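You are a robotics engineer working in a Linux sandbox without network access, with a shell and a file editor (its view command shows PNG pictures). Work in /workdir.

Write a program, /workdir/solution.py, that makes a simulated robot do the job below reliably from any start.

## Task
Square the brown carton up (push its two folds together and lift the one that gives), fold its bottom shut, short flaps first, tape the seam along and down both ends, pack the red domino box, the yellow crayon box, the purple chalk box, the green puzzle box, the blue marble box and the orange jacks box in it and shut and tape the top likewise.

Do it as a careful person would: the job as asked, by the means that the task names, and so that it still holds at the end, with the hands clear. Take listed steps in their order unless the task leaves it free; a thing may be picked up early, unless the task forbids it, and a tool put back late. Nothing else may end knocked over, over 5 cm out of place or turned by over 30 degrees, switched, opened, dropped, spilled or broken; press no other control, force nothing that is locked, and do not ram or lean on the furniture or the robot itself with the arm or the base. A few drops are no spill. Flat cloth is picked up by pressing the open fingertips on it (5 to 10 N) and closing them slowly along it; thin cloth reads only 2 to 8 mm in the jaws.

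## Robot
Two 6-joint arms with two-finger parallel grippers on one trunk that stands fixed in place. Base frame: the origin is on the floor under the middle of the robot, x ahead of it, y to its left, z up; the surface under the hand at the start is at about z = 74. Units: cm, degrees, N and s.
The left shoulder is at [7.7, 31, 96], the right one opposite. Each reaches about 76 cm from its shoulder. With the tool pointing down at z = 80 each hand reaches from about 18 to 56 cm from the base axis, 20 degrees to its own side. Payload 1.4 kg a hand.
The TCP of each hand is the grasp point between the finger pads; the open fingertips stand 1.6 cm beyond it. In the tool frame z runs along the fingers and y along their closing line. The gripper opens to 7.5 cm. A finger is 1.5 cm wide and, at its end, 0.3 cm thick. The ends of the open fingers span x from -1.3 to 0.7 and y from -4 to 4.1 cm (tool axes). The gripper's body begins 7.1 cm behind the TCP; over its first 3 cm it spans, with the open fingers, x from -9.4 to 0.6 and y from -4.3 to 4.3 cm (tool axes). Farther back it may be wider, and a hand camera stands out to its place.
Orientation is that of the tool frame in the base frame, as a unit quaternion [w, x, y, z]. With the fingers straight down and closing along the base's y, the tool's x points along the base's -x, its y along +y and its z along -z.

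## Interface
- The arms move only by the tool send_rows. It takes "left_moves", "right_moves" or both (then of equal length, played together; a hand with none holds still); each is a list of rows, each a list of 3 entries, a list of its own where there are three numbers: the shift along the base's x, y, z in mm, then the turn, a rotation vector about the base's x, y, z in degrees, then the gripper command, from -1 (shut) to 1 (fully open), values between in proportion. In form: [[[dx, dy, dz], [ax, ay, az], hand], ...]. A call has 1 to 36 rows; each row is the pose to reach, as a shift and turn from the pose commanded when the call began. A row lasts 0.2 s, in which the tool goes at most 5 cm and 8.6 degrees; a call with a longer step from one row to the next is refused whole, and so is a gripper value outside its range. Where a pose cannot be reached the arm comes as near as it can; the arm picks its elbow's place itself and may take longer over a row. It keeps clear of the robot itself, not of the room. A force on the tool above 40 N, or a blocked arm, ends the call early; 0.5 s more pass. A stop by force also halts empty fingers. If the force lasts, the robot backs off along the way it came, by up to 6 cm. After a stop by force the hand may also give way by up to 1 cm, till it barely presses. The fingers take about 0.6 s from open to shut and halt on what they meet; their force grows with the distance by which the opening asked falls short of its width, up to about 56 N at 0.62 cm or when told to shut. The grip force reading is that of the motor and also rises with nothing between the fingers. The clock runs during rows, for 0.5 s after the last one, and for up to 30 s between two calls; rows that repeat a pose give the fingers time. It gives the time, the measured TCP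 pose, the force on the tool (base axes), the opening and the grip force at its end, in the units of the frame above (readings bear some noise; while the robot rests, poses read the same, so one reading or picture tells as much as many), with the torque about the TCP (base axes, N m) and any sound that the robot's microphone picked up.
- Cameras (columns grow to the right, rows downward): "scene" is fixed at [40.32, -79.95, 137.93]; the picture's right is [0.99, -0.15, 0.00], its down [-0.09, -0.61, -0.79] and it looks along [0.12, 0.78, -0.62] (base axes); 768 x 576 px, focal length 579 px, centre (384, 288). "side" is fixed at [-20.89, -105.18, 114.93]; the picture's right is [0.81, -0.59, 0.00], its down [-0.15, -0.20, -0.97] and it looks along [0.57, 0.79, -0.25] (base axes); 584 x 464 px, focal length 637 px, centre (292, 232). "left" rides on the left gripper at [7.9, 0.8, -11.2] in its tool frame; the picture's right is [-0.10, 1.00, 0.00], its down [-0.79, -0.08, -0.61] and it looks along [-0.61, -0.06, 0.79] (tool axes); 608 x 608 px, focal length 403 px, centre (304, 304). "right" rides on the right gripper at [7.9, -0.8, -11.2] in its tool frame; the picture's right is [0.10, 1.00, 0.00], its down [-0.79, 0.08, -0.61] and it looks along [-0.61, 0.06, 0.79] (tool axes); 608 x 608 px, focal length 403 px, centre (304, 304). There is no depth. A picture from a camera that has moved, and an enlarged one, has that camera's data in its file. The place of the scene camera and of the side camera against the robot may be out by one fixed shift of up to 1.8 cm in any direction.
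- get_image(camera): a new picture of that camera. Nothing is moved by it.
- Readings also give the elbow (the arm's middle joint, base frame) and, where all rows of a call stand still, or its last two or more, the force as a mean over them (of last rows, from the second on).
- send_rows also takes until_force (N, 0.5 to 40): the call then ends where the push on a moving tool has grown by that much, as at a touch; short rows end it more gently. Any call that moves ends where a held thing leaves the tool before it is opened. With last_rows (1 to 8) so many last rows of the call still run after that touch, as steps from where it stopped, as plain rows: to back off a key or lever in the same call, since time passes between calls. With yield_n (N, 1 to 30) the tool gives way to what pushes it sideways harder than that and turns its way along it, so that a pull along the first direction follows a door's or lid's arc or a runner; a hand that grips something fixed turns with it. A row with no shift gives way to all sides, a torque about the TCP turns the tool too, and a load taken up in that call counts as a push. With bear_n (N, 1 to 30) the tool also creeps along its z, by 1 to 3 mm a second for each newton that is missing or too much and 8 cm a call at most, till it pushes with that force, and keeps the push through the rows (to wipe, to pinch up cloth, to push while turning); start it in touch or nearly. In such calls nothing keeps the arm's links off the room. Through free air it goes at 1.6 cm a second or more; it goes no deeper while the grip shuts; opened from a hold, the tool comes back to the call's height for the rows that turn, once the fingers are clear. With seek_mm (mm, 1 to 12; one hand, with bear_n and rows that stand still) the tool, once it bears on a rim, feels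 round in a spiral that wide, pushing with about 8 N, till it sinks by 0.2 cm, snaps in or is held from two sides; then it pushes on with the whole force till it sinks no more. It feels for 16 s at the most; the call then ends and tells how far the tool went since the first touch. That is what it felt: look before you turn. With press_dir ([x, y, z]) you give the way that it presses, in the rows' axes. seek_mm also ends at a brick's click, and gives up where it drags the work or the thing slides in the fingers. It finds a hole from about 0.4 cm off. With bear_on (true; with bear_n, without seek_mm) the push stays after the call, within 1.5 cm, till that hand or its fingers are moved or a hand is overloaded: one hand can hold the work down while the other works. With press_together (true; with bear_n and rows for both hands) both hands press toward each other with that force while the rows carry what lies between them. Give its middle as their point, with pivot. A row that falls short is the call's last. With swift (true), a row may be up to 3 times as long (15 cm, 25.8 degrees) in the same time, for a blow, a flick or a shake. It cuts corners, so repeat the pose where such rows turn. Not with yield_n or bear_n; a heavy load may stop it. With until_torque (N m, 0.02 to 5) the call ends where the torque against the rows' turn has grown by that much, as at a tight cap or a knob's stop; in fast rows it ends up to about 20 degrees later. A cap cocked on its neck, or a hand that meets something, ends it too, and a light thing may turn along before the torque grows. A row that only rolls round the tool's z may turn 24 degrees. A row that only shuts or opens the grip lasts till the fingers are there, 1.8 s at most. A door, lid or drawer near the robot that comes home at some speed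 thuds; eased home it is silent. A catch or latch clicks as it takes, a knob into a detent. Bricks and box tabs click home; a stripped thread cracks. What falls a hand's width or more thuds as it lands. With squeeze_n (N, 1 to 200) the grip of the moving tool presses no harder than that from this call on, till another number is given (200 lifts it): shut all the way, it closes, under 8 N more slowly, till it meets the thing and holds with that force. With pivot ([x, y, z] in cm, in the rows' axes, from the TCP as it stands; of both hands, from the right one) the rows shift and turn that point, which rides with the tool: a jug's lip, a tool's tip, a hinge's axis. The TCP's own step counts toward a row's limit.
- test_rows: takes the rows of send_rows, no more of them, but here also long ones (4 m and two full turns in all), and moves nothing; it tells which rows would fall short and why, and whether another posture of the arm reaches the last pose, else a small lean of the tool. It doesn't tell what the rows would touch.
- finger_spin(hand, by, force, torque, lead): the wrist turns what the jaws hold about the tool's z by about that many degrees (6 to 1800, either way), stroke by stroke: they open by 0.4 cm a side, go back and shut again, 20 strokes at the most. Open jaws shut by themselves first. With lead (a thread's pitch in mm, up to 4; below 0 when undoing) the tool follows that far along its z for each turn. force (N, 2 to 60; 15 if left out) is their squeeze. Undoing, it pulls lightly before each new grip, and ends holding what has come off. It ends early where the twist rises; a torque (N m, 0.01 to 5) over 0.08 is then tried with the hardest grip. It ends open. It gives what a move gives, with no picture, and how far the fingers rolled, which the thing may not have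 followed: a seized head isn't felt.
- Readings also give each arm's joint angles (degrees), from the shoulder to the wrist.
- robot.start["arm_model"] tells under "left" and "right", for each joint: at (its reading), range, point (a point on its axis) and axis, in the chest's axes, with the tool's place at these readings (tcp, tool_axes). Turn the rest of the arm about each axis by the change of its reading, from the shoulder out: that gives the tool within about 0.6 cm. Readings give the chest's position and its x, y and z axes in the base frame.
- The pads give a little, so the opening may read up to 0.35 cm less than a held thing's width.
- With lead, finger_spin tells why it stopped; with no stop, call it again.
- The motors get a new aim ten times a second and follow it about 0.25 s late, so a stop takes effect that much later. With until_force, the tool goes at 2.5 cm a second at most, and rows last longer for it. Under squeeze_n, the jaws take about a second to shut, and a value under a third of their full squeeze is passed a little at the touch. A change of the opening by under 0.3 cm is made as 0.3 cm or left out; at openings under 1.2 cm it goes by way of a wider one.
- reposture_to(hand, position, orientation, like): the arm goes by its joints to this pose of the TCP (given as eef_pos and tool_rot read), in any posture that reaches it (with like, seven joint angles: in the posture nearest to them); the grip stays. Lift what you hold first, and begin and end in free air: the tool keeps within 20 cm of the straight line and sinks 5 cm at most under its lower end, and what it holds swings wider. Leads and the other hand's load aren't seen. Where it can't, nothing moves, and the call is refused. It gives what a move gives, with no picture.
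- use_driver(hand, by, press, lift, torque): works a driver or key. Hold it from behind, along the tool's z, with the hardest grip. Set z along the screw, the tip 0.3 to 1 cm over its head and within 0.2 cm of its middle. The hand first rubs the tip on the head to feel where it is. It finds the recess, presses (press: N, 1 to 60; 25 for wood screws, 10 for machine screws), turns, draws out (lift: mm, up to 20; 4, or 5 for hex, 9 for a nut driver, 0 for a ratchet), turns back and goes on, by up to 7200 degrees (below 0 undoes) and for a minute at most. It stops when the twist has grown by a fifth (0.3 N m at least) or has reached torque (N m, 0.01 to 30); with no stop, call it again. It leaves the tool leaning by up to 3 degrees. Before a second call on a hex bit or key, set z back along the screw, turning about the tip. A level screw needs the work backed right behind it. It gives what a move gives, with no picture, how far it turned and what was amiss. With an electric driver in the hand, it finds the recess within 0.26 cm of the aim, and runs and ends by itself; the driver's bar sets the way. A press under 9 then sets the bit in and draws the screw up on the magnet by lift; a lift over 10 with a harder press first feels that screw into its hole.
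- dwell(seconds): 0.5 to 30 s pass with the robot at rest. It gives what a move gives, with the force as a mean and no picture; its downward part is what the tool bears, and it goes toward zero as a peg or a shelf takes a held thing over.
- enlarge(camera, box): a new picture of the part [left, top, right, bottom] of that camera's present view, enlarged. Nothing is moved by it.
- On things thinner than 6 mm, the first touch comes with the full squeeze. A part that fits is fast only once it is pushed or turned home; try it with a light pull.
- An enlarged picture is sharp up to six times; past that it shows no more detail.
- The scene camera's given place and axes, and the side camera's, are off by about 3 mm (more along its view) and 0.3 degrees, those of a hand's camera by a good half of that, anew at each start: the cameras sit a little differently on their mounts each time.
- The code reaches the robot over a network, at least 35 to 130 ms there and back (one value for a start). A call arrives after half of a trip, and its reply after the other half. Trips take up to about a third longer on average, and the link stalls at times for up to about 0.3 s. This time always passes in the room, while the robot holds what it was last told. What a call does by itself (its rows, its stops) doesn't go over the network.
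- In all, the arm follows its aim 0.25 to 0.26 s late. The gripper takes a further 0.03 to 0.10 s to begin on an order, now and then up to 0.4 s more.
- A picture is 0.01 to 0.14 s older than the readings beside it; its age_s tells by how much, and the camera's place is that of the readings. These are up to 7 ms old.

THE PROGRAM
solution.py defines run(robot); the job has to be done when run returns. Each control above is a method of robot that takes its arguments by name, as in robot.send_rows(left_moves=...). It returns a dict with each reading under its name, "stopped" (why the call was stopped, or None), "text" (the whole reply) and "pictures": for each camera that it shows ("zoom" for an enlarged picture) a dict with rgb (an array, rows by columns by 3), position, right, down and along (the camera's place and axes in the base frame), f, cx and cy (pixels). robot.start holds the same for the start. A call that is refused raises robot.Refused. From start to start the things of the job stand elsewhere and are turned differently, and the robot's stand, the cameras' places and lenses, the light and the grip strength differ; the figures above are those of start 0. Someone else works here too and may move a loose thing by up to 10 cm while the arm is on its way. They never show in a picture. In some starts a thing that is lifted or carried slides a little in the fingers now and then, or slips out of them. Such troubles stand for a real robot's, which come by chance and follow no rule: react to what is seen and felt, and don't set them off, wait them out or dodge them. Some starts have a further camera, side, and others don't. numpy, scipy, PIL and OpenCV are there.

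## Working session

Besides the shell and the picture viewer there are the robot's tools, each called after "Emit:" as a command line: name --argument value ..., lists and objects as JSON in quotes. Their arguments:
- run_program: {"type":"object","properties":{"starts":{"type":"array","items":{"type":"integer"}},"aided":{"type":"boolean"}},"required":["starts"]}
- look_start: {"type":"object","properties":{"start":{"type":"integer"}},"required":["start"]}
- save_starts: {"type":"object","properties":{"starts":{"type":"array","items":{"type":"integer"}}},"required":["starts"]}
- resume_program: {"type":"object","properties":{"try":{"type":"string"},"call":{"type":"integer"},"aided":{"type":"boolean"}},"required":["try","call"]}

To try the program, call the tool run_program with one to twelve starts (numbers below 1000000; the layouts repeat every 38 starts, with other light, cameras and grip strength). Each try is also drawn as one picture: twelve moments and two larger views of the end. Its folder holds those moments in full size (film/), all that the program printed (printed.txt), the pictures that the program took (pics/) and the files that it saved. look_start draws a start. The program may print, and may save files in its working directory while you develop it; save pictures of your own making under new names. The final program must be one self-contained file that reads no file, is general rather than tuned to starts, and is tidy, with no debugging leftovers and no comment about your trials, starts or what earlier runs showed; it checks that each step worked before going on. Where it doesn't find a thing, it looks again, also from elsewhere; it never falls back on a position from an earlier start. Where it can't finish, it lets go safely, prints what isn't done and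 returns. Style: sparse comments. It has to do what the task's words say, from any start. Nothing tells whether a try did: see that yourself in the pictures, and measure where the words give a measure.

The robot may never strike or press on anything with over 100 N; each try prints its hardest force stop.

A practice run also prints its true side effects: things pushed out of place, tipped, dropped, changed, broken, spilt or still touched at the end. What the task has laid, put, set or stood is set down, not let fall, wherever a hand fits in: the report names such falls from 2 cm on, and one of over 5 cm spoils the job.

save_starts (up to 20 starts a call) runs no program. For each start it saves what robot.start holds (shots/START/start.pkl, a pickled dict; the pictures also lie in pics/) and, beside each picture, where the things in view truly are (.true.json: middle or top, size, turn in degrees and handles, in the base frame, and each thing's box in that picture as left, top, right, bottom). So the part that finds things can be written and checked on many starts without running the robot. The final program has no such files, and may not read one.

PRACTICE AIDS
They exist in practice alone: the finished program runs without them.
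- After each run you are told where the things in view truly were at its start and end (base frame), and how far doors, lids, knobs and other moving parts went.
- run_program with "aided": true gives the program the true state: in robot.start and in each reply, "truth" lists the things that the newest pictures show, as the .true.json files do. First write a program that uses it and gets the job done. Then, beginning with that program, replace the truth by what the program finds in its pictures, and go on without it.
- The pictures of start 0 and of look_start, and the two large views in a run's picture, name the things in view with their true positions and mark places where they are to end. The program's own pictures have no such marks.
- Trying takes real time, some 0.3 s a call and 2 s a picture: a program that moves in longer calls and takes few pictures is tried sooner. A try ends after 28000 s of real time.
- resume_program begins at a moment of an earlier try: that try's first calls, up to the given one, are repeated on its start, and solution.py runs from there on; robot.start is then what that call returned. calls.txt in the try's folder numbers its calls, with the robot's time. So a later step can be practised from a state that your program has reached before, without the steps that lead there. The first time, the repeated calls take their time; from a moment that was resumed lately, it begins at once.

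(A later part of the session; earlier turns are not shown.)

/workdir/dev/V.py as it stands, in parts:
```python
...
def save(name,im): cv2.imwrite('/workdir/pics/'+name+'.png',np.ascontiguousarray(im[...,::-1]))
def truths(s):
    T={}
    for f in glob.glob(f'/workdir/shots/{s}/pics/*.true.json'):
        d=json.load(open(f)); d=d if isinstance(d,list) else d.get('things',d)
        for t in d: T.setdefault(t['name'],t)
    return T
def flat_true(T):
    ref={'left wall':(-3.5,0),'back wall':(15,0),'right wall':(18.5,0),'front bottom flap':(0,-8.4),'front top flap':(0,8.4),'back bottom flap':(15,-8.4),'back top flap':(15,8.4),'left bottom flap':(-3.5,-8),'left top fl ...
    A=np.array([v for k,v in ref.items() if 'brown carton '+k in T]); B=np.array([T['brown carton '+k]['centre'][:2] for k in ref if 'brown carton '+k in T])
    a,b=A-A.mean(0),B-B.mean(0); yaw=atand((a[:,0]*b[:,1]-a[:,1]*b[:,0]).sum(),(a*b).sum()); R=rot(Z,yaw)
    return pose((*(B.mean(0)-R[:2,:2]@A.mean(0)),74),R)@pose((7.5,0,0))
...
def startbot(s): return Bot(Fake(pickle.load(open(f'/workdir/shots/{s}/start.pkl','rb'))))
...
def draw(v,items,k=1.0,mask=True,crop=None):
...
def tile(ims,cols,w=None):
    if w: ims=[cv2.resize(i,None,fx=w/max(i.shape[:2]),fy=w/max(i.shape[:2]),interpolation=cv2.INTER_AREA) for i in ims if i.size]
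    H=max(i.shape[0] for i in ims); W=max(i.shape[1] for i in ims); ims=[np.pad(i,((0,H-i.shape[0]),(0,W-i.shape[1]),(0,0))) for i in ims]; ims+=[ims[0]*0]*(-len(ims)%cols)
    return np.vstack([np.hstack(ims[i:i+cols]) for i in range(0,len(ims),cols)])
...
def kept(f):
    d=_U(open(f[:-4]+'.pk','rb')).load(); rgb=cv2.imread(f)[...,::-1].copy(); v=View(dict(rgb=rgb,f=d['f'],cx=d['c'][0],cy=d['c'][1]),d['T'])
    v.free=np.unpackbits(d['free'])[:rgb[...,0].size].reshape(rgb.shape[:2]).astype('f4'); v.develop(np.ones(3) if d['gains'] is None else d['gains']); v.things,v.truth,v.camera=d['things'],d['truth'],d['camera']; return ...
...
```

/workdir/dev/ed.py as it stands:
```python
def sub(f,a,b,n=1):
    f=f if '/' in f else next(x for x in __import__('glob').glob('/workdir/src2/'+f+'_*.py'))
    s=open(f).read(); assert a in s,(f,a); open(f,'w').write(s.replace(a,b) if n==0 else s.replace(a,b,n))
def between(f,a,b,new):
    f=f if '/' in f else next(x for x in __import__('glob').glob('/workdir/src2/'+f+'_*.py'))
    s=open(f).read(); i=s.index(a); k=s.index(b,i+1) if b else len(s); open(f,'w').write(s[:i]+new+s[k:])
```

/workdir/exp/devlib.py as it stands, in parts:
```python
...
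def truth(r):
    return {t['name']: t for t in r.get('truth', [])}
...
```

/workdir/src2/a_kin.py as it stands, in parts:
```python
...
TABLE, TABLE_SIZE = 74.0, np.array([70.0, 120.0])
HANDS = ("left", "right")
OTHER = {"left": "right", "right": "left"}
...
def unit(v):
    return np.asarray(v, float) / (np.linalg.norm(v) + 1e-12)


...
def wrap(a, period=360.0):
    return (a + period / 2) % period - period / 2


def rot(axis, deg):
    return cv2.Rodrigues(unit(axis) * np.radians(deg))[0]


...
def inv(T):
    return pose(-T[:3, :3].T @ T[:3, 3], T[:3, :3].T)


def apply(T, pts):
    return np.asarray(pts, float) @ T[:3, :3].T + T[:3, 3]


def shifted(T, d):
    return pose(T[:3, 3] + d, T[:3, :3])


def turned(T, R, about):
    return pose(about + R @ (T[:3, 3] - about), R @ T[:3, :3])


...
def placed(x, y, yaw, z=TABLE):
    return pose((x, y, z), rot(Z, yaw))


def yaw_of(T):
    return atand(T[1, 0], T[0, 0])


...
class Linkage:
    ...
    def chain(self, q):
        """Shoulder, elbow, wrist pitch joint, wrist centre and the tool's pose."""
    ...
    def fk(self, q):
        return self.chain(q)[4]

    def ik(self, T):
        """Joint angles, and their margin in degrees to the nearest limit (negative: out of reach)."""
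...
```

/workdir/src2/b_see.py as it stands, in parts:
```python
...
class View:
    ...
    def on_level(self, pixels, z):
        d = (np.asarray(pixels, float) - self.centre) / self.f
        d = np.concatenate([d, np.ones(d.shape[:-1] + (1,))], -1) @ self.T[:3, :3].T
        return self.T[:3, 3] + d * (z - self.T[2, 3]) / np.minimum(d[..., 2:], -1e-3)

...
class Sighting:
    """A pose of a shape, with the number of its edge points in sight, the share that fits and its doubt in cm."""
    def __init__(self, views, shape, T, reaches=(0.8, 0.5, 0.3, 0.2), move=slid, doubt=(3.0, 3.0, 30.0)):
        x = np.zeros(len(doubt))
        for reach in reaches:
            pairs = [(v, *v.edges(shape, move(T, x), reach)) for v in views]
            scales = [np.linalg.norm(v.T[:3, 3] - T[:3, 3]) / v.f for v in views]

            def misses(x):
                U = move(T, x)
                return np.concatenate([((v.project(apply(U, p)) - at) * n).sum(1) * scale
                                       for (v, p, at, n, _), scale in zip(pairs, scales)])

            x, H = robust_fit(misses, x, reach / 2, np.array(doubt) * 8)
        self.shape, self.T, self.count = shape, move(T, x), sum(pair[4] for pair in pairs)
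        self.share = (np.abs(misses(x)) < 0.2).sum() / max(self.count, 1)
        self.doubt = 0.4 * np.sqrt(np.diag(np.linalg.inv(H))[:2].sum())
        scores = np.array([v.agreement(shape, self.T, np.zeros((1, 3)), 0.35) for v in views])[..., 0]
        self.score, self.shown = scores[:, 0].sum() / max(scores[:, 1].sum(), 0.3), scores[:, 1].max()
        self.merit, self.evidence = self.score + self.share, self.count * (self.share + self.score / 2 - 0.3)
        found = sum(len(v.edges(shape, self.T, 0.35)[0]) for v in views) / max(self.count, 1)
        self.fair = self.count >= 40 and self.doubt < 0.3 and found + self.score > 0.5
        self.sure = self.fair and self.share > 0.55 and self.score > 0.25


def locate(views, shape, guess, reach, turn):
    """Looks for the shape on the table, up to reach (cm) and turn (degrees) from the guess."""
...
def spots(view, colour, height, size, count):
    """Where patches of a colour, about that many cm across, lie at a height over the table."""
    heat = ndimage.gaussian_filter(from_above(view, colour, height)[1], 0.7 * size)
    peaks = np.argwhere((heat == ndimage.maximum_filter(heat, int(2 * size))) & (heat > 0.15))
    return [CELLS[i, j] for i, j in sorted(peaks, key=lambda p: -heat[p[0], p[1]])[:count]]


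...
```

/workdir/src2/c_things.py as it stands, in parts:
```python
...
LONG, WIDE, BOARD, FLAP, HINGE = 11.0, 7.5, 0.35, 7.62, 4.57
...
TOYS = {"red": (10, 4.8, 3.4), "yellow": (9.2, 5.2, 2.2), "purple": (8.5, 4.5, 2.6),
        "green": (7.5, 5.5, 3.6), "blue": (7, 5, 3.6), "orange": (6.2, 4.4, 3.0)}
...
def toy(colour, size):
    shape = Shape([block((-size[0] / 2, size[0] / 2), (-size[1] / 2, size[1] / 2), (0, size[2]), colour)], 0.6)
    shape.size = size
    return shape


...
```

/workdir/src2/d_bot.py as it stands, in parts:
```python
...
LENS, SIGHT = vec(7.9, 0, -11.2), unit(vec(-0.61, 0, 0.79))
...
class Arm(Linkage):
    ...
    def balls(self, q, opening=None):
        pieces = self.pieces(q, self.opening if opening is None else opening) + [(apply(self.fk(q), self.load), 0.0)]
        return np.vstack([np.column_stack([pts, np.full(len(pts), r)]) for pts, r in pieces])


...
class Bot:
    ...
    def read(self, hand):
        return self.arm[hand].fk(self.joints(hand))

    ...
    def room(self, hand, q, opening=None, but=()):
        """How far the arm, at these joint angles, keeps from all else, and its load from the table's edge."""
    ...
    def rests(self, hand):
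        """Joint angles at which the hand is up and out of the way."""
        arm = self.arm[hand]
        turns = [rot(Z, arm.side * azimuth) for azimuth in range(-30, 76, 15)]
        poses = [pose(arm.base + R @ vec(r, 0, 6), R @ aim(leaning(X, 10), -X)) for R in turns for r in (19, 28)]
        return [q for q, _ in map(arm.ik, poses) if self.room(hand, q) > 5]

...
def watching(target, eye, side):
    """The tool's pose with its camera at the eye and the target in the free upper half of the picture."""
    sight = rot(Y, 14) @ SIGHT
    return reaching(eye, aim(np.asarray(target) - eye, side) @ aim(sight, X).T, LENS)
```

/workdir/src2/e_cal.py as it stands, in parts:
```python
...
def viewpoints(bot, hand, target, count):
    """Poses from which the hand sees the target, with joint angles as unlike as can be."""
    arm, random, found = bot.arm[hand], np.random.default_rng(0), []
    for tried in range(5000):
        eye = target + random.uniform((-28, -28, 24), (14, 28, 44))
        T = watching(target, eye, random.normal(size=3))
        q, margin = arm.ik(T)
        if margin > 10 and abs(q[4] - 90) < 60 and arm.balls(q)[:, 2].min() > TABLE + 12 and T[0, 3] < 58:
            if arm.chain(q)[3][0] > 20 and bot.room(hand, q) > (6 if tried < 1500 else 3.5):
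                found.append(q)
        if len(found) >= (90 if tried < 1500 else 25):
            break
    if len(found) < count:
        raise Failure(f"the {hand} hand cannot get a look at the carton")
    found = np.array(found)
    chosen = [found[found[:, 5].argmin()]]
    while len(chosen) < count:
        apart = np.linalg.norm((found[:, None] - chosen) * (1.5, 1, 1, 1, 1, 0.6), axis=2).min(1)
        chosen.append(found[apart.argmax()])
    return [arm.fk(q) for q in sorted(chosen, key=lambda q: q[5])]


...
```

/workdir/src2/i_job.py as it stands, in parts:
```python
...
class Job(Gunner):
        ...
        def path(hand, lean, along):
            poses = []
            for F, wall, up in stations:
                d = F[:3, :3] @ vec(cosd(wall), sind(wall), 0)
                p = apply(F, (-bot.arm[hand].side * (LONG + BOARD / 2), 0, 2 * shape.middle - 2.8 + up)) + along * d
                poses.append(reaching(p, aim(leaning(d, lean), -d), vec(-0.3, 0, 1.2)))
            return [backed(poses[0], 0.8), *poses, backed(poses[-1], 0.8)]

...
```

```bash
cd /workdir; awk '$1>=760 && $1<=800' runs/120_start40/trace.txt | cut -c1-150; echo;  awk '$1>=748 && $1<=812' runs/120_start44/trace.txt | cut -c1-150; ls runs/120_start44/ | grep "take" | grep png | tr '\n' ' '; ls runs/120_start40/ | grep "take" | grep png | tr '\n' ' '
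```

```text
761 take:1315>jaws:854 l [ 30.5  15.7 100.2] e[-0.3  0.1 -0.1] r0 w7.36
762 take:1317>travel:923 l [65.9  6.  82.5] e[-0.1  0.1 -0.1] r0 w7.36
765 move_toy:1503>take:1327 l [66.5  5.3 79.4] e[0.1 0.1 0.1] r0 w7.36
766 take:1328>settle:828 l [66.4  5.3 79. ] e[ 0.   0.1 -0.3] r0 w7.36
767 take:1328>settle:828 l [66.5  5.3 79.2] e[ 0.1  0.1 -0.1] r0 w7.36
768 take:1328>settle:828 l [66.5  5.3 79.2] e[ 0.1  0.1 -0.1] r0 w7.36
769 move_toy:1503>take:1329 l [67.3  4.2 76.8] e[0.2 0.2 0.8] r0 w7.36
770 take:1330>settle:828 l [67.5  4.2 76.7] e[0.4 0.2 0.7] r1 w7.36
771 take:1330>settle:828 l [67.5  4.2 76.6] e[0.4 0.2 0.6] r1 w7.36
772 take:1332>jaws:854 l [67.5  4.1 76.6] e[0.4 0.2 0.6] r1 w0.0
773 take:1339>jaws:854 l [67.5  4.1 76.6] e[0.4 0.2 0.6] r1 w7.28
774 move_toy:1503>take:1340 l [65.6  6.3 81.3] e[-0.1 -0.2 -1.3] r1 w7.28
775 shut:859>jaws:854 l [65.3  6.4 81. ] e[-0.5 -0.  -1.7] r2 w0.0 r [ 40.1 -27.5  91.8] e[ 0.1  0.2 -0.3] r0 w0.0
776 stand_back:950>travel:923 r [ 33.4 -22.5 100.1] e[-0.   0.2 -0.2] r1 w0.0
778 take:1315>jaws:854 l [65.3  6.4 81. ] e[-0.5 -0.  -1.6] r2 w7.3
779 take:1317>travel:923 l [68.7  6.6 83.1] e[0.2 0.1 0.5] r1 w7.3
780 take:1318>settle:828 l [68.8  6.5 83. ] e[0.3 0.1 0.4] r1 w7.3
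783 move_toy:1503>take:1327 l [68.9  5.9 79.1] e[-0.1  0.1 -0.2] r1 w7.3
784 take:1328>settle:828 l [69.5  5.8 79.7] e[0.4 0.1 0.4] r1 w7.3
785 take:1328>settle:828 l [69.1  5.9 78.8] e[ 0.1  0.1 -0.6] r0 w7.3
786 take:1328>settle:828 l [68.8  5.8 78.4] e[-0.3  0.1 -0.9] r1 w7.3
787 move_toy:1503>take:1329 l [70.5  4.7 77.8] e[0.8 0.2 1.8] r2 w7.3
788 move_toy:1503>take:1340 l [68.2  7.2 81.7] e[-0.3  0.2 -1. ] r1 w7.3
789 shut:859>jaws:854 l [67.9  7.3 81.2] e[-0.6  0.3 -1.4] r2 w0.0 r [ 33.5 -22.5 100.4] e[ 0.1  0.1 -0. ] r1 w0.0
790 stand_back:950>travel:923 r [ 33.5 -22.5 100.4] e[0.1 0.1 0. ] r1 w0.0
792 take:1315>jaws:854 l [67.9  7.3 81.3] e[-0.6  0.3 -1.4] r2 w7.33
793 take:1317>travel:923 l [68.6  6.3 82.8] e[ 0.1 -0.1  0.1] r0 w7.33
796 move_toy:1503>take:1327 l [68.6  5.3 79.2] e[-0.1 -0.1 -0.2] r0 w7.33
797 take:1328>settle:828 l [68.7  5.7 79.1] e[-0.   0.2 -0.2] r0 w7.33
798 take:1328>settle:828 l [68.6  5.4 79.2] e[-0.1 -0.1 -0.2] r0 w7.33
799 take:1328>settle:828 l [68.5  5.8 78.5] e[-0.2  0.4 -0.9] r1 w7.33
800 move_toy:1503>take:1329 l [70.1  4.8 77.4] e[0.9 0.7 1.4] r3 w7.33

749 take:1315>jaws:854 l [ 33.1  22.5 100.2] e[-0.1  0.   0. ] r0 w7.42
750 take:1317>travel:923 l [61.9 28.2 81.8] e[ 0.   0.2 -0.2] r0 w7.42
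751 take:1318>settle:828 l [62. 28. 82.] e[ 0.1 -0.   0.1] r0 w7.42
754 shut:859>jaws:854 l [62.  27.8 82.3] e[ 0.2 -0.1  0.3] r1 w0.0 r [ 40.2 -27.7  92. ] e[ 0.  -0.  -0.2] r0 w0.0
755 stand_back:950>travel:923 l [ 33.3  22.8 100.1] e[0.1 0.3 0. ] r1 w0.0
757 take:1315>jaws:854 l [ 33.2  22.8 100.1] e[-0.   0.3  0. ] r1 w7.36
758 take:1317>travel:923 l [61.7 28.6 82. ] e[-0.   0.1 -0. ] r0 w7.36
761 shut:859>jaws:854 l [62.2 28.5 82.2] e[0.4 0.  0.2] r1 w0.0 r [ 40.1 -27.7  91.9] e[-0.   0.  -0.3] r0 w0.0
762 stand_back:950>travel:923 l [ 33.3  22.7 100.1] e[ 0.   0.2 -0. ] r0 w0.0
764 take:1315>jaws:854 l [ 33.1  22.7 100. ] e[-0.1  0.2 -0.1] r0 w7.42
765 take:1317>travel:923 l [61.9 28.5 81.9] e[ 0.2 -0.  -0.1] r0 w7.42
768 shut:859>jaws:854 l [62.6 28.5 82.4] e[ 0.8 -0.   0.4] r2 w0.0 r [ 40.1 -27.6  91.8] e[-0.1  0.  -0.4] r0 w0.0
769 stand_back:950>travel:923 l [ 33.2  22.5 100.2] e[-0.1  0.   0. ] r0 w0.0
771 take:1315>jaws:854 l [ 33.1  22.5 100.2] e[-0.2  0.   0. ] r0 w7.4
772 take:1317>travel:923 l [61.7 28.6 81.8] e[-0.1  0.1 -0.1] r0 w7.4
775 shut:859>jaws:854 l [62.2 28.6 82.2] e[0.4 0.1 0.2] r1 w0.0 r [ 40.  -27.6  91.7] e[-0.1  0.  -0.4] r0 w0.0
776 stand_back:950>travel:923 l [ 33.3  22.6 100.1] e[ 0.1  0.1 -0. ] r0 w0.0
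778 take:1315>jaws:854 l [ 33.2  22.6 100.1] e[-0.   0.1 -0. ] r0 w7.35
779 take:1317>travel:923 l [61.6 28.5 82. ] e[-0.1  0.1  0.1] r0 w7.35
782 shut:859>jaws:854 l [62.1 28.6 82.3] e[0.4 0.1 0.4] r1 w0.0 r [ 40.  -27.6  91.7] e[-0.1  0.  -0.5] r1 w0.0
783 stand_back:950>travel:923 l [ 33.3  22.4 100.1] e[ 0.1 -0.1  0. ] r0 w0.0
785 let_go:1405>jaws:854 l [ 33.3  22.4 100.1] e[ 0.1 -0.1 -0. ] r0 w0.0
786 recover:2487>let_go:1408 l [ 33.3  22.4 100. ] e[-0.   0.  -0.1] r0 w0.0
787 let_go:1405>jaws:854 r [ 40.  -27.6  91.7] e[-0.2  0.1 -0.5] r1 w0.0
788 recover:2487>let_go:1408 r [ 40.1 -27.6  91.6] e[ 0.1  0.  -0.1] r0 w0.0
789 stand_back:950>travel:923 r [ 34.5 -30.1 100.3] e[0.1 0.2 0.1] r0 w0.0
791 take:1315>jaws:854 l [33.2 22.4 99.9] e[-0.1  0.  -0.1] r0 w7.39
792 take:1317>travel:923 l [62.  28.5 82. ] e[0.3 0.  0. ] r1 w7.39
793 take:1318>settle:828 l [61.9 28.4 82.1] e[ 0.1 -0.1  0.2] r0 w7.39
796 shut:859>jaws:854 l [61.7 28.4 82.1] e[-0.  -0.   0.1] r0 w0.0 r [ 34.6 -30.2 100.5] e[0.2 0.2 0.3] r1 w0.0
797 stand_back:950>travel:923 l [ 33.3  22.6 100.2] e[0.  0.1 0.1] r0 w0.0
798 stand_back:950>travel:923 r [ 34.6 -30.2 100.5] e[0.2 0.2 0.3] r1 w0.0
800 take:1315>jaws:854 l [ 33.1  22.6 100. ] e[-0.2  0.1 -0.1] r0 w7.4
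801 take:1317>travel:923 l [61.7 28.6 81.9] e[-0.   0.1 -0. ] r0 w7.4
804 shut:859>jaws:854 l [62.2 28.6 82.4] e[0.5 0.1 0.5] r1 w0.0 r [ 34.6 -30.2 100.6] e[0.2 0.2 0.4] r1 w0.0
805 stand_back:950>travel:923 l [ 33.2  22.6 100.1] e[-0.   0.1 -0. ] r0 w0.0
806 stand_back:950>travel:923 r [ 34.7 -30.2 100.7] e[0.2 0.1 0.5] r1 w0.0
808 take:1315>jaws:854 l [ 33.2  22.6 100.1] e[-0.1  0.1 -0.1] r0 w7.39
809 take:1317>travel:923 l [61.8 28.4 82.1] e[ 0.1 -0.   0.2] r0 w7.39
812 move_toy:1503>take:1327 l [62.4 28.4 79.2] e[0.6 0.2 0.8] r2 w7.39
s027_take_left.png s028_take_left.png s029_take_left.png s048_take_right.png s062_take_right.png s091_take_right.png s118_take_left.png s119_take_right.png s125_take_left.png s127_take_left.png s129_take_left.png s131_take_left.png s133_take_left.png s136_take_left.png s138_take_left.png s140_take_left.png s141_take_right.png s148_take_left.png s149_take_right.png s156_take_left.png s157_take_right.png s163_take_left.png s164_take_right.png s170_take_left.png s172_take_left.png s174_take_left.png s175_take_right.png s176_take_right.png s197_take_right.png s230_take_right.png s244_take_right.png s031_take_left.png s032_take_right.png s045_take_right.png s056_take_right.png s082_take_right.png s113_take_left.png s114_take_right.png s121_take_left.png s122_take_right.png s129_take_left.png s131_take_left.png s133_take_left.png s135_take_left.png s137_take_left.png s143_take_left.png s144_take_right.png s151_take_left.png s152_take_right.png s159_take_left.png s160_take_right.png s167_take_left.png s168_take_right.png s172_take_right.png s203_take_right.png s232_take_right.png s247_take_right.png 
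```

```bash
cd /workdir; cat > /tmp/t3.py <<'EOF'
import sys,glob; sys.path.insert(0,'/workdir/dev')
from V import *
ims=[]
for f,n in (('120_start44/s125_take_left','yellow'),('120_start44/s127_take_left','yellow'),('120_start44/s140_take_left','yellow'),('120_start40/s129_take_left','purple'),('120_start40/s131_take_left','purple'),('120_start40/s133_take_left','purple')):
    v=kept('/workdir/runs/'+f+'.png'); sh,T=v.things[n]
    s=locate([v],sh,T,1.5,10); t=[x for k,x in v.truth.items() if k.startswith(n)]
    print(f,s.count,round(s.share,2),round(s.score,2),round(s.doubt,2),s.sure,s.T[:2,3],round(yaw_of(s.T)),T[:2,3],t and t[0]['centre'])
    s2=Sighting([v],sh,s.T,move=floated,doubt=(3,3,30,1.0)); print('   floated',round(s2.share,2),s2.T[:3,3])
    ims.append(draw(v,[(sh,s.T)],1.0,crop=70))
save('a',tile(ims,3,380))
EOF
python3 /tmp/t3.py; grep " cal " runs/120_start4[04]/log.txt
```

```text
120_start44/s125_take_left 55 0.56 0.05 0.19 False [62.12 26.87] -64 [63. 26.] [63.5, 26.8, 75.1]
   floated 0.89 [62.88 25.9  72.97]
120_start44/s127_take_left 62 0.5 0.08 0.15 False [62.13 27.1 ] -61 [62.93 26.53] [63.5, 26.8, 75.1]
   floated 0.86 [62.96 26.24 72.99]
120_start44/s140_take_left 55 0.62 0.39 0.17 True [62.31 27.2 ] -61 [62.93 26.53] [63.5, 26.8, 75.1]
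   floated 0.98 [62.67 26.64 73.39]
120_start40/s129_take_left 68 0.87 0.75 0.17 True [67.25  4.2 ] -80 [67.52  3.69] [67.1, 3.2, 75.3]
   floated 0.99 [67.36  3.88 73.77]
120_start40/s131_take_left 65 0.66 0.44 0.19 True [69.88  4.73] -82 [69.88  4.1 ] [69.4, 3.6, 75.3]
   floated 0.94 [70.14  3.62 73.27]
120_start40/s133_take_left 66 0.88 0.77 0.17 True [69.47  4.37] -85 [69.87  4.1 ] [69.4, 3.6, 75.3]
   floated 0.93 [69.98  3.26 73.29]
runs/120_start40/log.txt:  cal slllllrrrrrrrrs [0 2 1 1 3 3 1 2 1 1 2 3 2 1 0] (40.9,-28.9,-95) [ 0.4 -0.   0.6  0.7  3.8  0.4] [ 0.1 -0.5  0.5 -0.9 -0.3  1.9]
runs/120_start40/log.txt:CHECKPOINT cal call 66 t 94.8 real 74
runs/120_start44/log.txt:  cal slllllllrrrrrrrrs [0 2 2 2 2 1 2 3 3 1 4 1 1 2 1 2 0] (53.1,-26.6,-120) [-0.6  0.1  0.4  2.3 -0.3  2.8] [-0.4 -0.2  0.1  1.9 -0.5  1.9]
runs/120_start44/log.txt:CHECKPOINT cal call 60 t 98.5 real 66
```

View /workdir/pics/a.png

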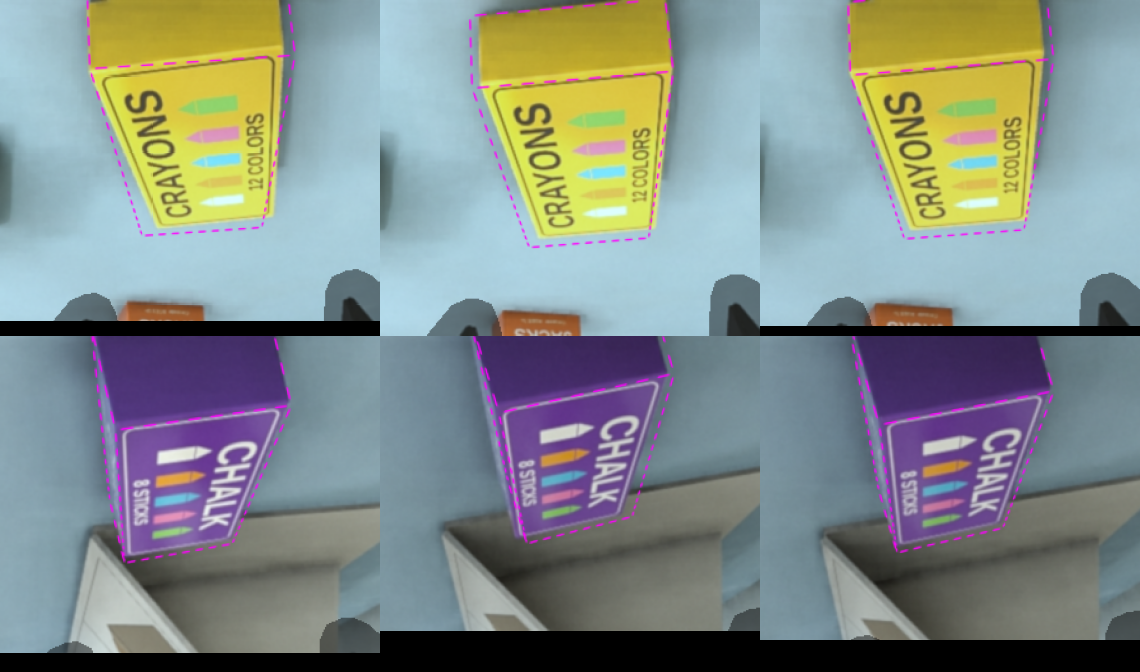

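```bash
cd /workdir; cat > /tmp/t3.py <<'EOF'
import sys,glob; sys.path.insert(0,'/workdir/dev')
from V import *
import collections
R=collections.defaultdict(list)
for f in sorted(glob.glob('/workdir/runs/120_*/s*_take_*.png')+glob.glob('/workdir/runs/118_*/s*_take_*.png')):
    v=kept(f); p=v.on_level([304,230],76)
    n=min((k for k in v.things if k not in ('carton','sign')),key=lambda k:np.linalg.norm(apply(v.things[k][1],(-6,-2,0) if k=='gun' else (0,0,0))-p)); sh,T=v.things[n]
    s=locate([v],sh,T,1.5,10)
    if not s.fair: continue
    s2=Sighting([v],sh,s.T,move=floated,doubt=(3,3,30,.4))
    R[n].append((s2.T[2,3]-74,s.share,s2.share,s.sure,s2.sure,s2.doubt,np.linalg.norm(T[:2,3]-(6,30 if v.camera=='left' else -30))))
for n,r in R.items():
    r=np.array(r,float); print(n,len(r),'dz',np.percentile(r[:,0],[0,10,50,90,100]),'share',r[:,1].mean().round(2),r[:,2].mean().round(2),'sure',r[:,3].mean().round(2),r[:,4].mean().round(2),'doubt',r[:,5].max().round(2), 'near dz',r[r[:,6]<50,0].mean().round(2),r[r[:,6]<50,0].std().round(2))
EOF
python3 /tmp/t3.py
```

```text
gun 82 dz [-0.49 -0.22 -0.05  0.09  0.11] share 0.9 0.91 sure 1.0 0.79 doubt 0.65 near dz -0.09 0.12
red 33 dz [-0.39 -0.2   0.01  0.15  0.5 ] share 0.96 0.98 sure 1.0 1.0 doubt 0.29 near dz 0.01 0.16
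yellow 40 dz [-0.97 -0.68  0.05  0.29  0.54] share 0.89 0.97 sure 0.82 0.82 doubt 0.35 near dz 0.05 0.19
purple 38 dz [-0.7  -0.52 -0.09  0.16  0.25] share 0.95 0.97 sure 1.0 0.82 doubt 0.49 near dz 0.03 0.17
orange 44 dz [-0.77 -0.41 -0.01  0.36  0.61] share 0.9 0.97 sure 0.91 0.57 doubt 0.77 near dz 0.09 0.14
green 24 dz [-0.58 -0.25  0.02  0.18  0.55] share 0.99 1.0 sure 1.0 1.0 doubt 0.2 near dz -0.03 0.17
blue 29 dz [-0.49 -0.33 -0.08  0.06  0.17] share 0.99 0.98 sure 1.0 1.0 doubt 0.16 near dz -0.11 0.15
```

```bash
cd /workdir; cat > /tmp/e.py <<'EOF'
exec(open('dev/ed.py').read())
sub('b','np.sqrt(np.diag(np.linalg.inv(H))[:2].sum())','np.sqrt(np.diag(np.linalg.inv(H[:3, :3]))[:2].sum())')
between('e','    for tried in range(5000):','    if len(found) < count:','''    for tried in range(7500):
        farther = max(0, tried - 1500) / 300 * unit((arm.base - target) * (1, 1, 0))
        eye = target + farther + random.uniform((-28, -28, 24), (14, 28, 44))
        T = watching(target, eye, random.normal(size=3))
        q, margin = arm.ik(T)
        if margin > 10 and abs(q[4] - 90) < 60 and arm.balls(q)[:, 2].min() > TABLE + 12 and T[0, 3] < 58:
            if arm.chain(q)[3][0] > 20 and bot.room(hand, q) > (6 if tried < 1500 else 3.5):
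                found.append(q)
        if len(found) >= (90 if tried < 1500 else 30):
            break
''')
EOF
python3 /tmp/e.py; cat > /tmp/t3.py <<'EOF'
import sys,glob; sys.path.insert(0,'/workdir/dev')
from V import *
src=open('/workdir/src2/e_cal.py').read().replace("    if len(found) < count:","    LAST[:]=[tried,len(found)]\n    if len(found) < count:"); LAST=[]; exec(src)
for s in range(38):
    T=flat_true(truths(s)); b=startbot(s); out=[]
    for h in HANDS:
        o=OTHER[h]; b.arm[o].goal=b.arm[o].fk(b.rests(o)[-3])
        t=time.time()
        try: U=viewpoints(b,h,T[:3,3],8); d=[np.linalg.norm(apply(u,LENS)-T[:3,3]) for u in U]; out.append(f'{LAST} d{min(d):.0f}-{max(d):.0f} t{time.time()-t:.1f}')
        except Failure as e: out.append('FAIL '+str(LAST))
    if any('FAIL' in o or int(o[1:].split(',')[0])>1600 for o in out): print(s,T[:2,3],out)
EOF
python3 /tmp/t3.py
```

```text
12 [ 48.6  -34.22] ['[1683, 30] d37-54 t0.3', '[676, 90] d33-49 t0.2']
35 [ 44.41 -36.15] ['[1877, 30] d33-50 t0.3', '[713, 90] d32-49 t0.2']
```

```bash
cd /workdir; ls runs/120_start45 | grep "inside.*png" | tr '\n' ' '; awk '$1>=775 && $1<=806' runs/120_start45/trace.txt | cut -c1-150; python3 - <<'EOF'
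import sys,glob; sys.path.insert(0,'/workdir/dev')
from V import *
fs=sorted(glob.glob('/workdir/runs/120_start45/s*look_inside_right.png'))
save('a',tile([cv2.imread(f)[...,::-1] for f in fs[2:6]]+[cv2.imread(f)[...,::-1] for f in sorted(glob.glob('/workdir/runs/120_start48/s*look_inside_right.png'))[-2:]],3,400))
EOF
```

```text
s109_look_inside_right.png s116_look_inside_right.png s123_look_inside_right.png s129_look_inside_right.png s138_look_inside_right.png s146_look_inside_right.png 775 release:1354>jaws:854 l [38.6 -2.  75.7] e[-0.1  0.2  0.8] r0 w7.45
776 move_toy:1504>put:1377 l [38.7 -1.9 82.4] e[-0.   0.3 -0.6] r1 w7.45
777 take:1315>jaws:854 r [ 40.  -27.1  91.9] e[-0.1  0.1 -0.2] r1 w7.51
778 make_way:961>travel:923 l [ 33.7  22.6 100.2] e[-0.   0.3 -0.1] r1 w7.45
779 take:1317>travel:923 r [37.6 -2.6 83.9] e[-0.1  0.2  0. ] r1 w7.51
782 pack:2481>take:1327 r [38.3 -1.8 80. ] e[-0.1  0.1 -0. ] r0 w7.51
783 take:1328>settle:828 r [38.6 -2.  80. ] e[ 0.2 -0.1 -0. ] r0 w7.51
784 take:1328>settle:828 r [38.6 -1.9 80. ] e[ 0.1  0.  -0. ] r0 w7.51
785 pack:2481>take:1329 r [39.1 -1.4 76.4] e[0.  0.2 0.2] r0 w7.51
786 take:1332>jaws:854 r [39.1 -1.4 76.3] e[0.1 0.2 0.2] r1 w5.36
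787 pack:2481>take:1337 r [39.4 -1.2 79.8] e[0.3 0.3 0.1] r1 w5.29
788 approach:1511>travel:923 r [ 40.4 -27.3  96.4] e[0. 0. 0.] r0 w2.32 heard: thud
789 let_go:1405>jaws:854 l [ 33.5  22.6 100.2] e[ 0. -0. -0.] r0 w7.45
790 recover:2487>let_go:1408 l [ 33.5  22.8 100.2] e[0.  0.1 0. ] r0 w7.45
791 let_go:1397>jaws:854 r [ 40.4 -27.3  96.4] e[-0. -0. -0.] r0 w0.0
792 let_go:1405>jaws:854 r [ 40.4 -27.3  96.4] e[-0. -0. -0.] r0 w0.0
793 recover:2487>let_go:1408 r [ 40.6 -27.3  96.5] e[0.2 0.  0.1] r1 w0.0
795 glance:1122>travel:923 r [ 40.3 -26.9  92.2] e[ 0.2 -0.   0.1] r1 w0.0
803 stand_back:950>travel:923 l [ 23.1  39.2 100.3] e[ 0.  -0.1 -0. ] r0 w7.45
804 stand_back:950>travel:923 r [ 34.7 -30.  100.5] e[0.2 0.1 0. ] r0 w0.0
806 take:1315>jaws:854 l [ 23.1  39.1 100.3] e[-0.  -0.1 -0.1] r1 w7.16
```

View /workdir/pics/a.png

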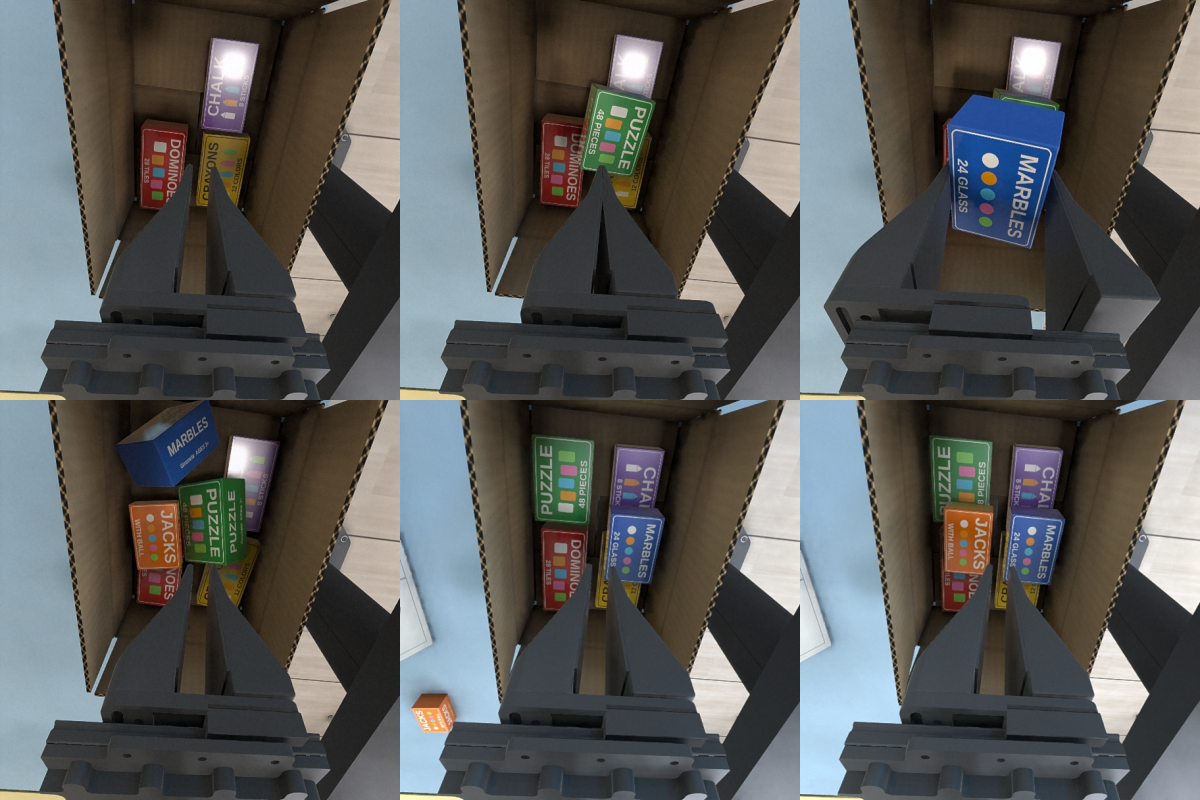

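```bash
cd /workdir; cat > /tmp/t3.py <<'EOF'
import sys,glob; sys.path.insert(0,'/workdir/dev')
from V import *
def see_inside(view, C, name):
    a,b,c=TOYS[name]; found=[]
    for size, level in product(((a, b, c), (a, c, b), (b, c, a)), (0.7, 3.7)):
        shape = toy(name, size)
        inside = [p for p in spots(view, name, level + size[2], 4, 4) if (np.abs(apply(inv(C), p)[:2]) < (LONG, WIDE + 1)).all()]
        for p, yaw in product(inside[:1], (0, 90)):
            T = locate([view], shape, shifted(placed(*p[:2], yaw), level * Z), 3, 45).T
            found += [Sighting([view], shape, turned(T, rot(T[:3,0], r), apply(T, size[2]*Z)), (0.8, 0.8, 0.5, 0.3, 0.2), nudged, (2, 2, 1.5, 10, 10, 20)) for r in (0,-20,20)]
    return max(found, key=lambda s: s.merit, default=None)
ims=[]
cases=[('120_start45/s116','green'),('120_start45/s123','green'),('120_start45/s146','blue'),('120_start45/s146','green'),('120_start45/s146','orange'),('120_start45/s109','purple')]
for r in ('120_start40','120_start47','120_start49'):
    fs=sorted(glob.glob(f'/workdir/runs/{r}/s*look_inside_right.png')); cases+=[(r+'/'+os.path.basename(f)[:4],n) for f,n in zip(fs,TOYS)]
for f,n in cases:
    v=kept('/workdir/runs/'+f+'_look_inside_right.png'); C=v.things['carton'][1]; t0=time.time()
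    s=see_inside(v,C,n); t=[x for k,x in v.truth.items() if k.startswith(n)]
    if not s: print(f,n,None); continue
    m=apply(s.T,s.shape.size[2]/2*Z)
    print(f,n,s.shape.size==TOYS[n],s.count,'sh%.2f sc%.2f shown%.2f'%(s.share,s.score,s.shown),s.sure,m,'tilt %.0f'%np.degrees(np.arccos(s.T[2,2])),t and ((m-t[0]['centre']).round(1),round(wrap(yaw_of(s.T)-t[0]['yaw'],180)),t[0]['tilt']),'%.1fs'%(time.time()-t0))
    ims.append(draw(v,[(s.shape,s.T)],1.5,crop=30))
save('a',tile(ims[:12],6,200))
EOF
python3 /tmp/t3.py
```

```text
120_start45/s116 green None
120_start45/s123 green None
120_start45/s146 blue False 74 sh0.62 sc0.60 shown0.87 True [ 43.49 -33.31  78.08] tilt 33 (array([ 0.1, -0.2, -1.2]), -3, 73) 0.6s
120_start45/s146 green False 55 sh0.96 sc0.91 shown0.89 True [ 37.84 -27.41  80.41] tilt 5 (array([-0.9, -0.5,  1.4]), 0, 42) 0.6s
120_start45/s146 orange True 50 sh1.00 sc1.02 shown0.94 True [ 44.44 -24.9   78.59] tilt 15 (array([ 0.3,  0.2, -0.8]), 0, 4) 0.6s
120_start45/s109 purple None
120_start40/s117 red True 42 sh1.00 sc0.97 shown0.48 False [ 43.12 -20.93  77.88] tilt 12 (array([0. , 0.8, 1.5]), 3, 0) 0.6s
120_start40/s125 yellow True 48 sh0.98 sc1.12 shown0.56 False [ 36.67 -21.07  77.11] tilt 19 (array([0.4, 0.5, 1.3]), -2, 0) 0.6s
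120_start40/s147 purple False 51 sh0.78 sc0.23 shown0.64 False [ 38.14 -25.51  80.19] tilt 2 (array([1.2, 5.6, 4.2]), 3, 0) 0.6s
120_start40/s155 green True 44 sh1.00 sc0.59 shown1.00 True [ 44.28 -30.48  76.54] tilt 11 (array([0.7, 0.5, 0. ]), 0, 0) 0.6s
120_start40/s163 blue True 57 sh1.00 sc0.34 shown0.73 True [ 35.63 -24.07  75.08] tilt 12 (array([-0.5,  1.8, -3.8]), -2, 3) 0.6s
120_start40/s175 orange True 35 sh0.97 sc1.00 shown0.65 False [ 42.58 -25.94  79.77] tilt 11 (array([0.4, 0.9, 0.1]), 2, 2) 0.6s
120_start47/s132 red True 40 sh0.95 sc0.87 shown0.57 False [ 43.47 -20.22  76.22] tilt 12 (array([ 1. ,  1. , -0.2]), -2, 0) 0.6s
120_start47/s138 yellow True 47 sh1.00 sc0.98 shown0.56 False [ 36.89 -21.57  77.27] tilt 18 (array([ 0.7, -0.1,  1.5]), -2, 0) 0.6s
120_start47/s145 purple True 66 sh0.98 sc1.02 shown1.00 True [ 36.66 -30.88  75.98] tilt 4 (array([ 0.5, -0.3, -0.9]), 2, 13) 0.6s
120_start47/s157 green True 69 sh1.00 sc0.55 shown1.00 True [ 44.44 -30.46  76.53] tilt 12 (array([ 0.9, -0.1,  0. ]), 0, 0) 0.7s
120_start47/s164 blue True 58 sh0.98 sc0.31 shown0.74 True [ 36.92 -25.01  75.55] tilt 13 (array([ 0.2,  1.2, -3.3]), 1, 3) 0.6s
120_start47/s171 orange True 57 sh0.93 sc0.95 shown0.85 True [ 44.01 -25.32  80.33] tilt 16 (array([0.8, 0.3, 0.6]), 3, 1) 0.6s
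120_start49/s119 red True 54 sh1.00 sc0.80 shown0.56 False [ 42.52 -20.89  77.24] tilt 15 (array([-0.3,  0.9,  0.8]), 3, 0) 0.6s
120_start49/s126 yellow True 39 sh0.95 sc0.86 shown0.57 False [ 36.37 -20.75  77.  ] tilt 17 (array([-0.3,  0.6,  1.2]), 0, 0) 0.6s
120_start49/s133 purple False 37 sh0.65 sc0.15 shown0.64 False [ 37.63 -22.52  75.74] tilt 2 (array([-0.4,  8.1, -0.3]), 14, 0) 0.6s
120_start49/s140 green True 44 sh1.00 sc0.60 shown1.00 True [ 43.94 -30.13  76.45] tilt 7 (array([-0.1,  0.6, -0. ]), 1, 0) 0.7s
120_start49/s147 blue True 65 sh0.98 sc0.58 shown0.78 True [ 36.39 -24.59  78.65] tilt 18 (array([-0.7,  1.2, -0.2]), -3, 3) 0.6s
120_start49/s154 orange True 57 sh0.98 sc0.96 shown0.86 False [ 43.94 -24.12  77.54] tilt 15 (array([ 0.3,  1.4, -2.2]), 3, 1) 0.6s
```

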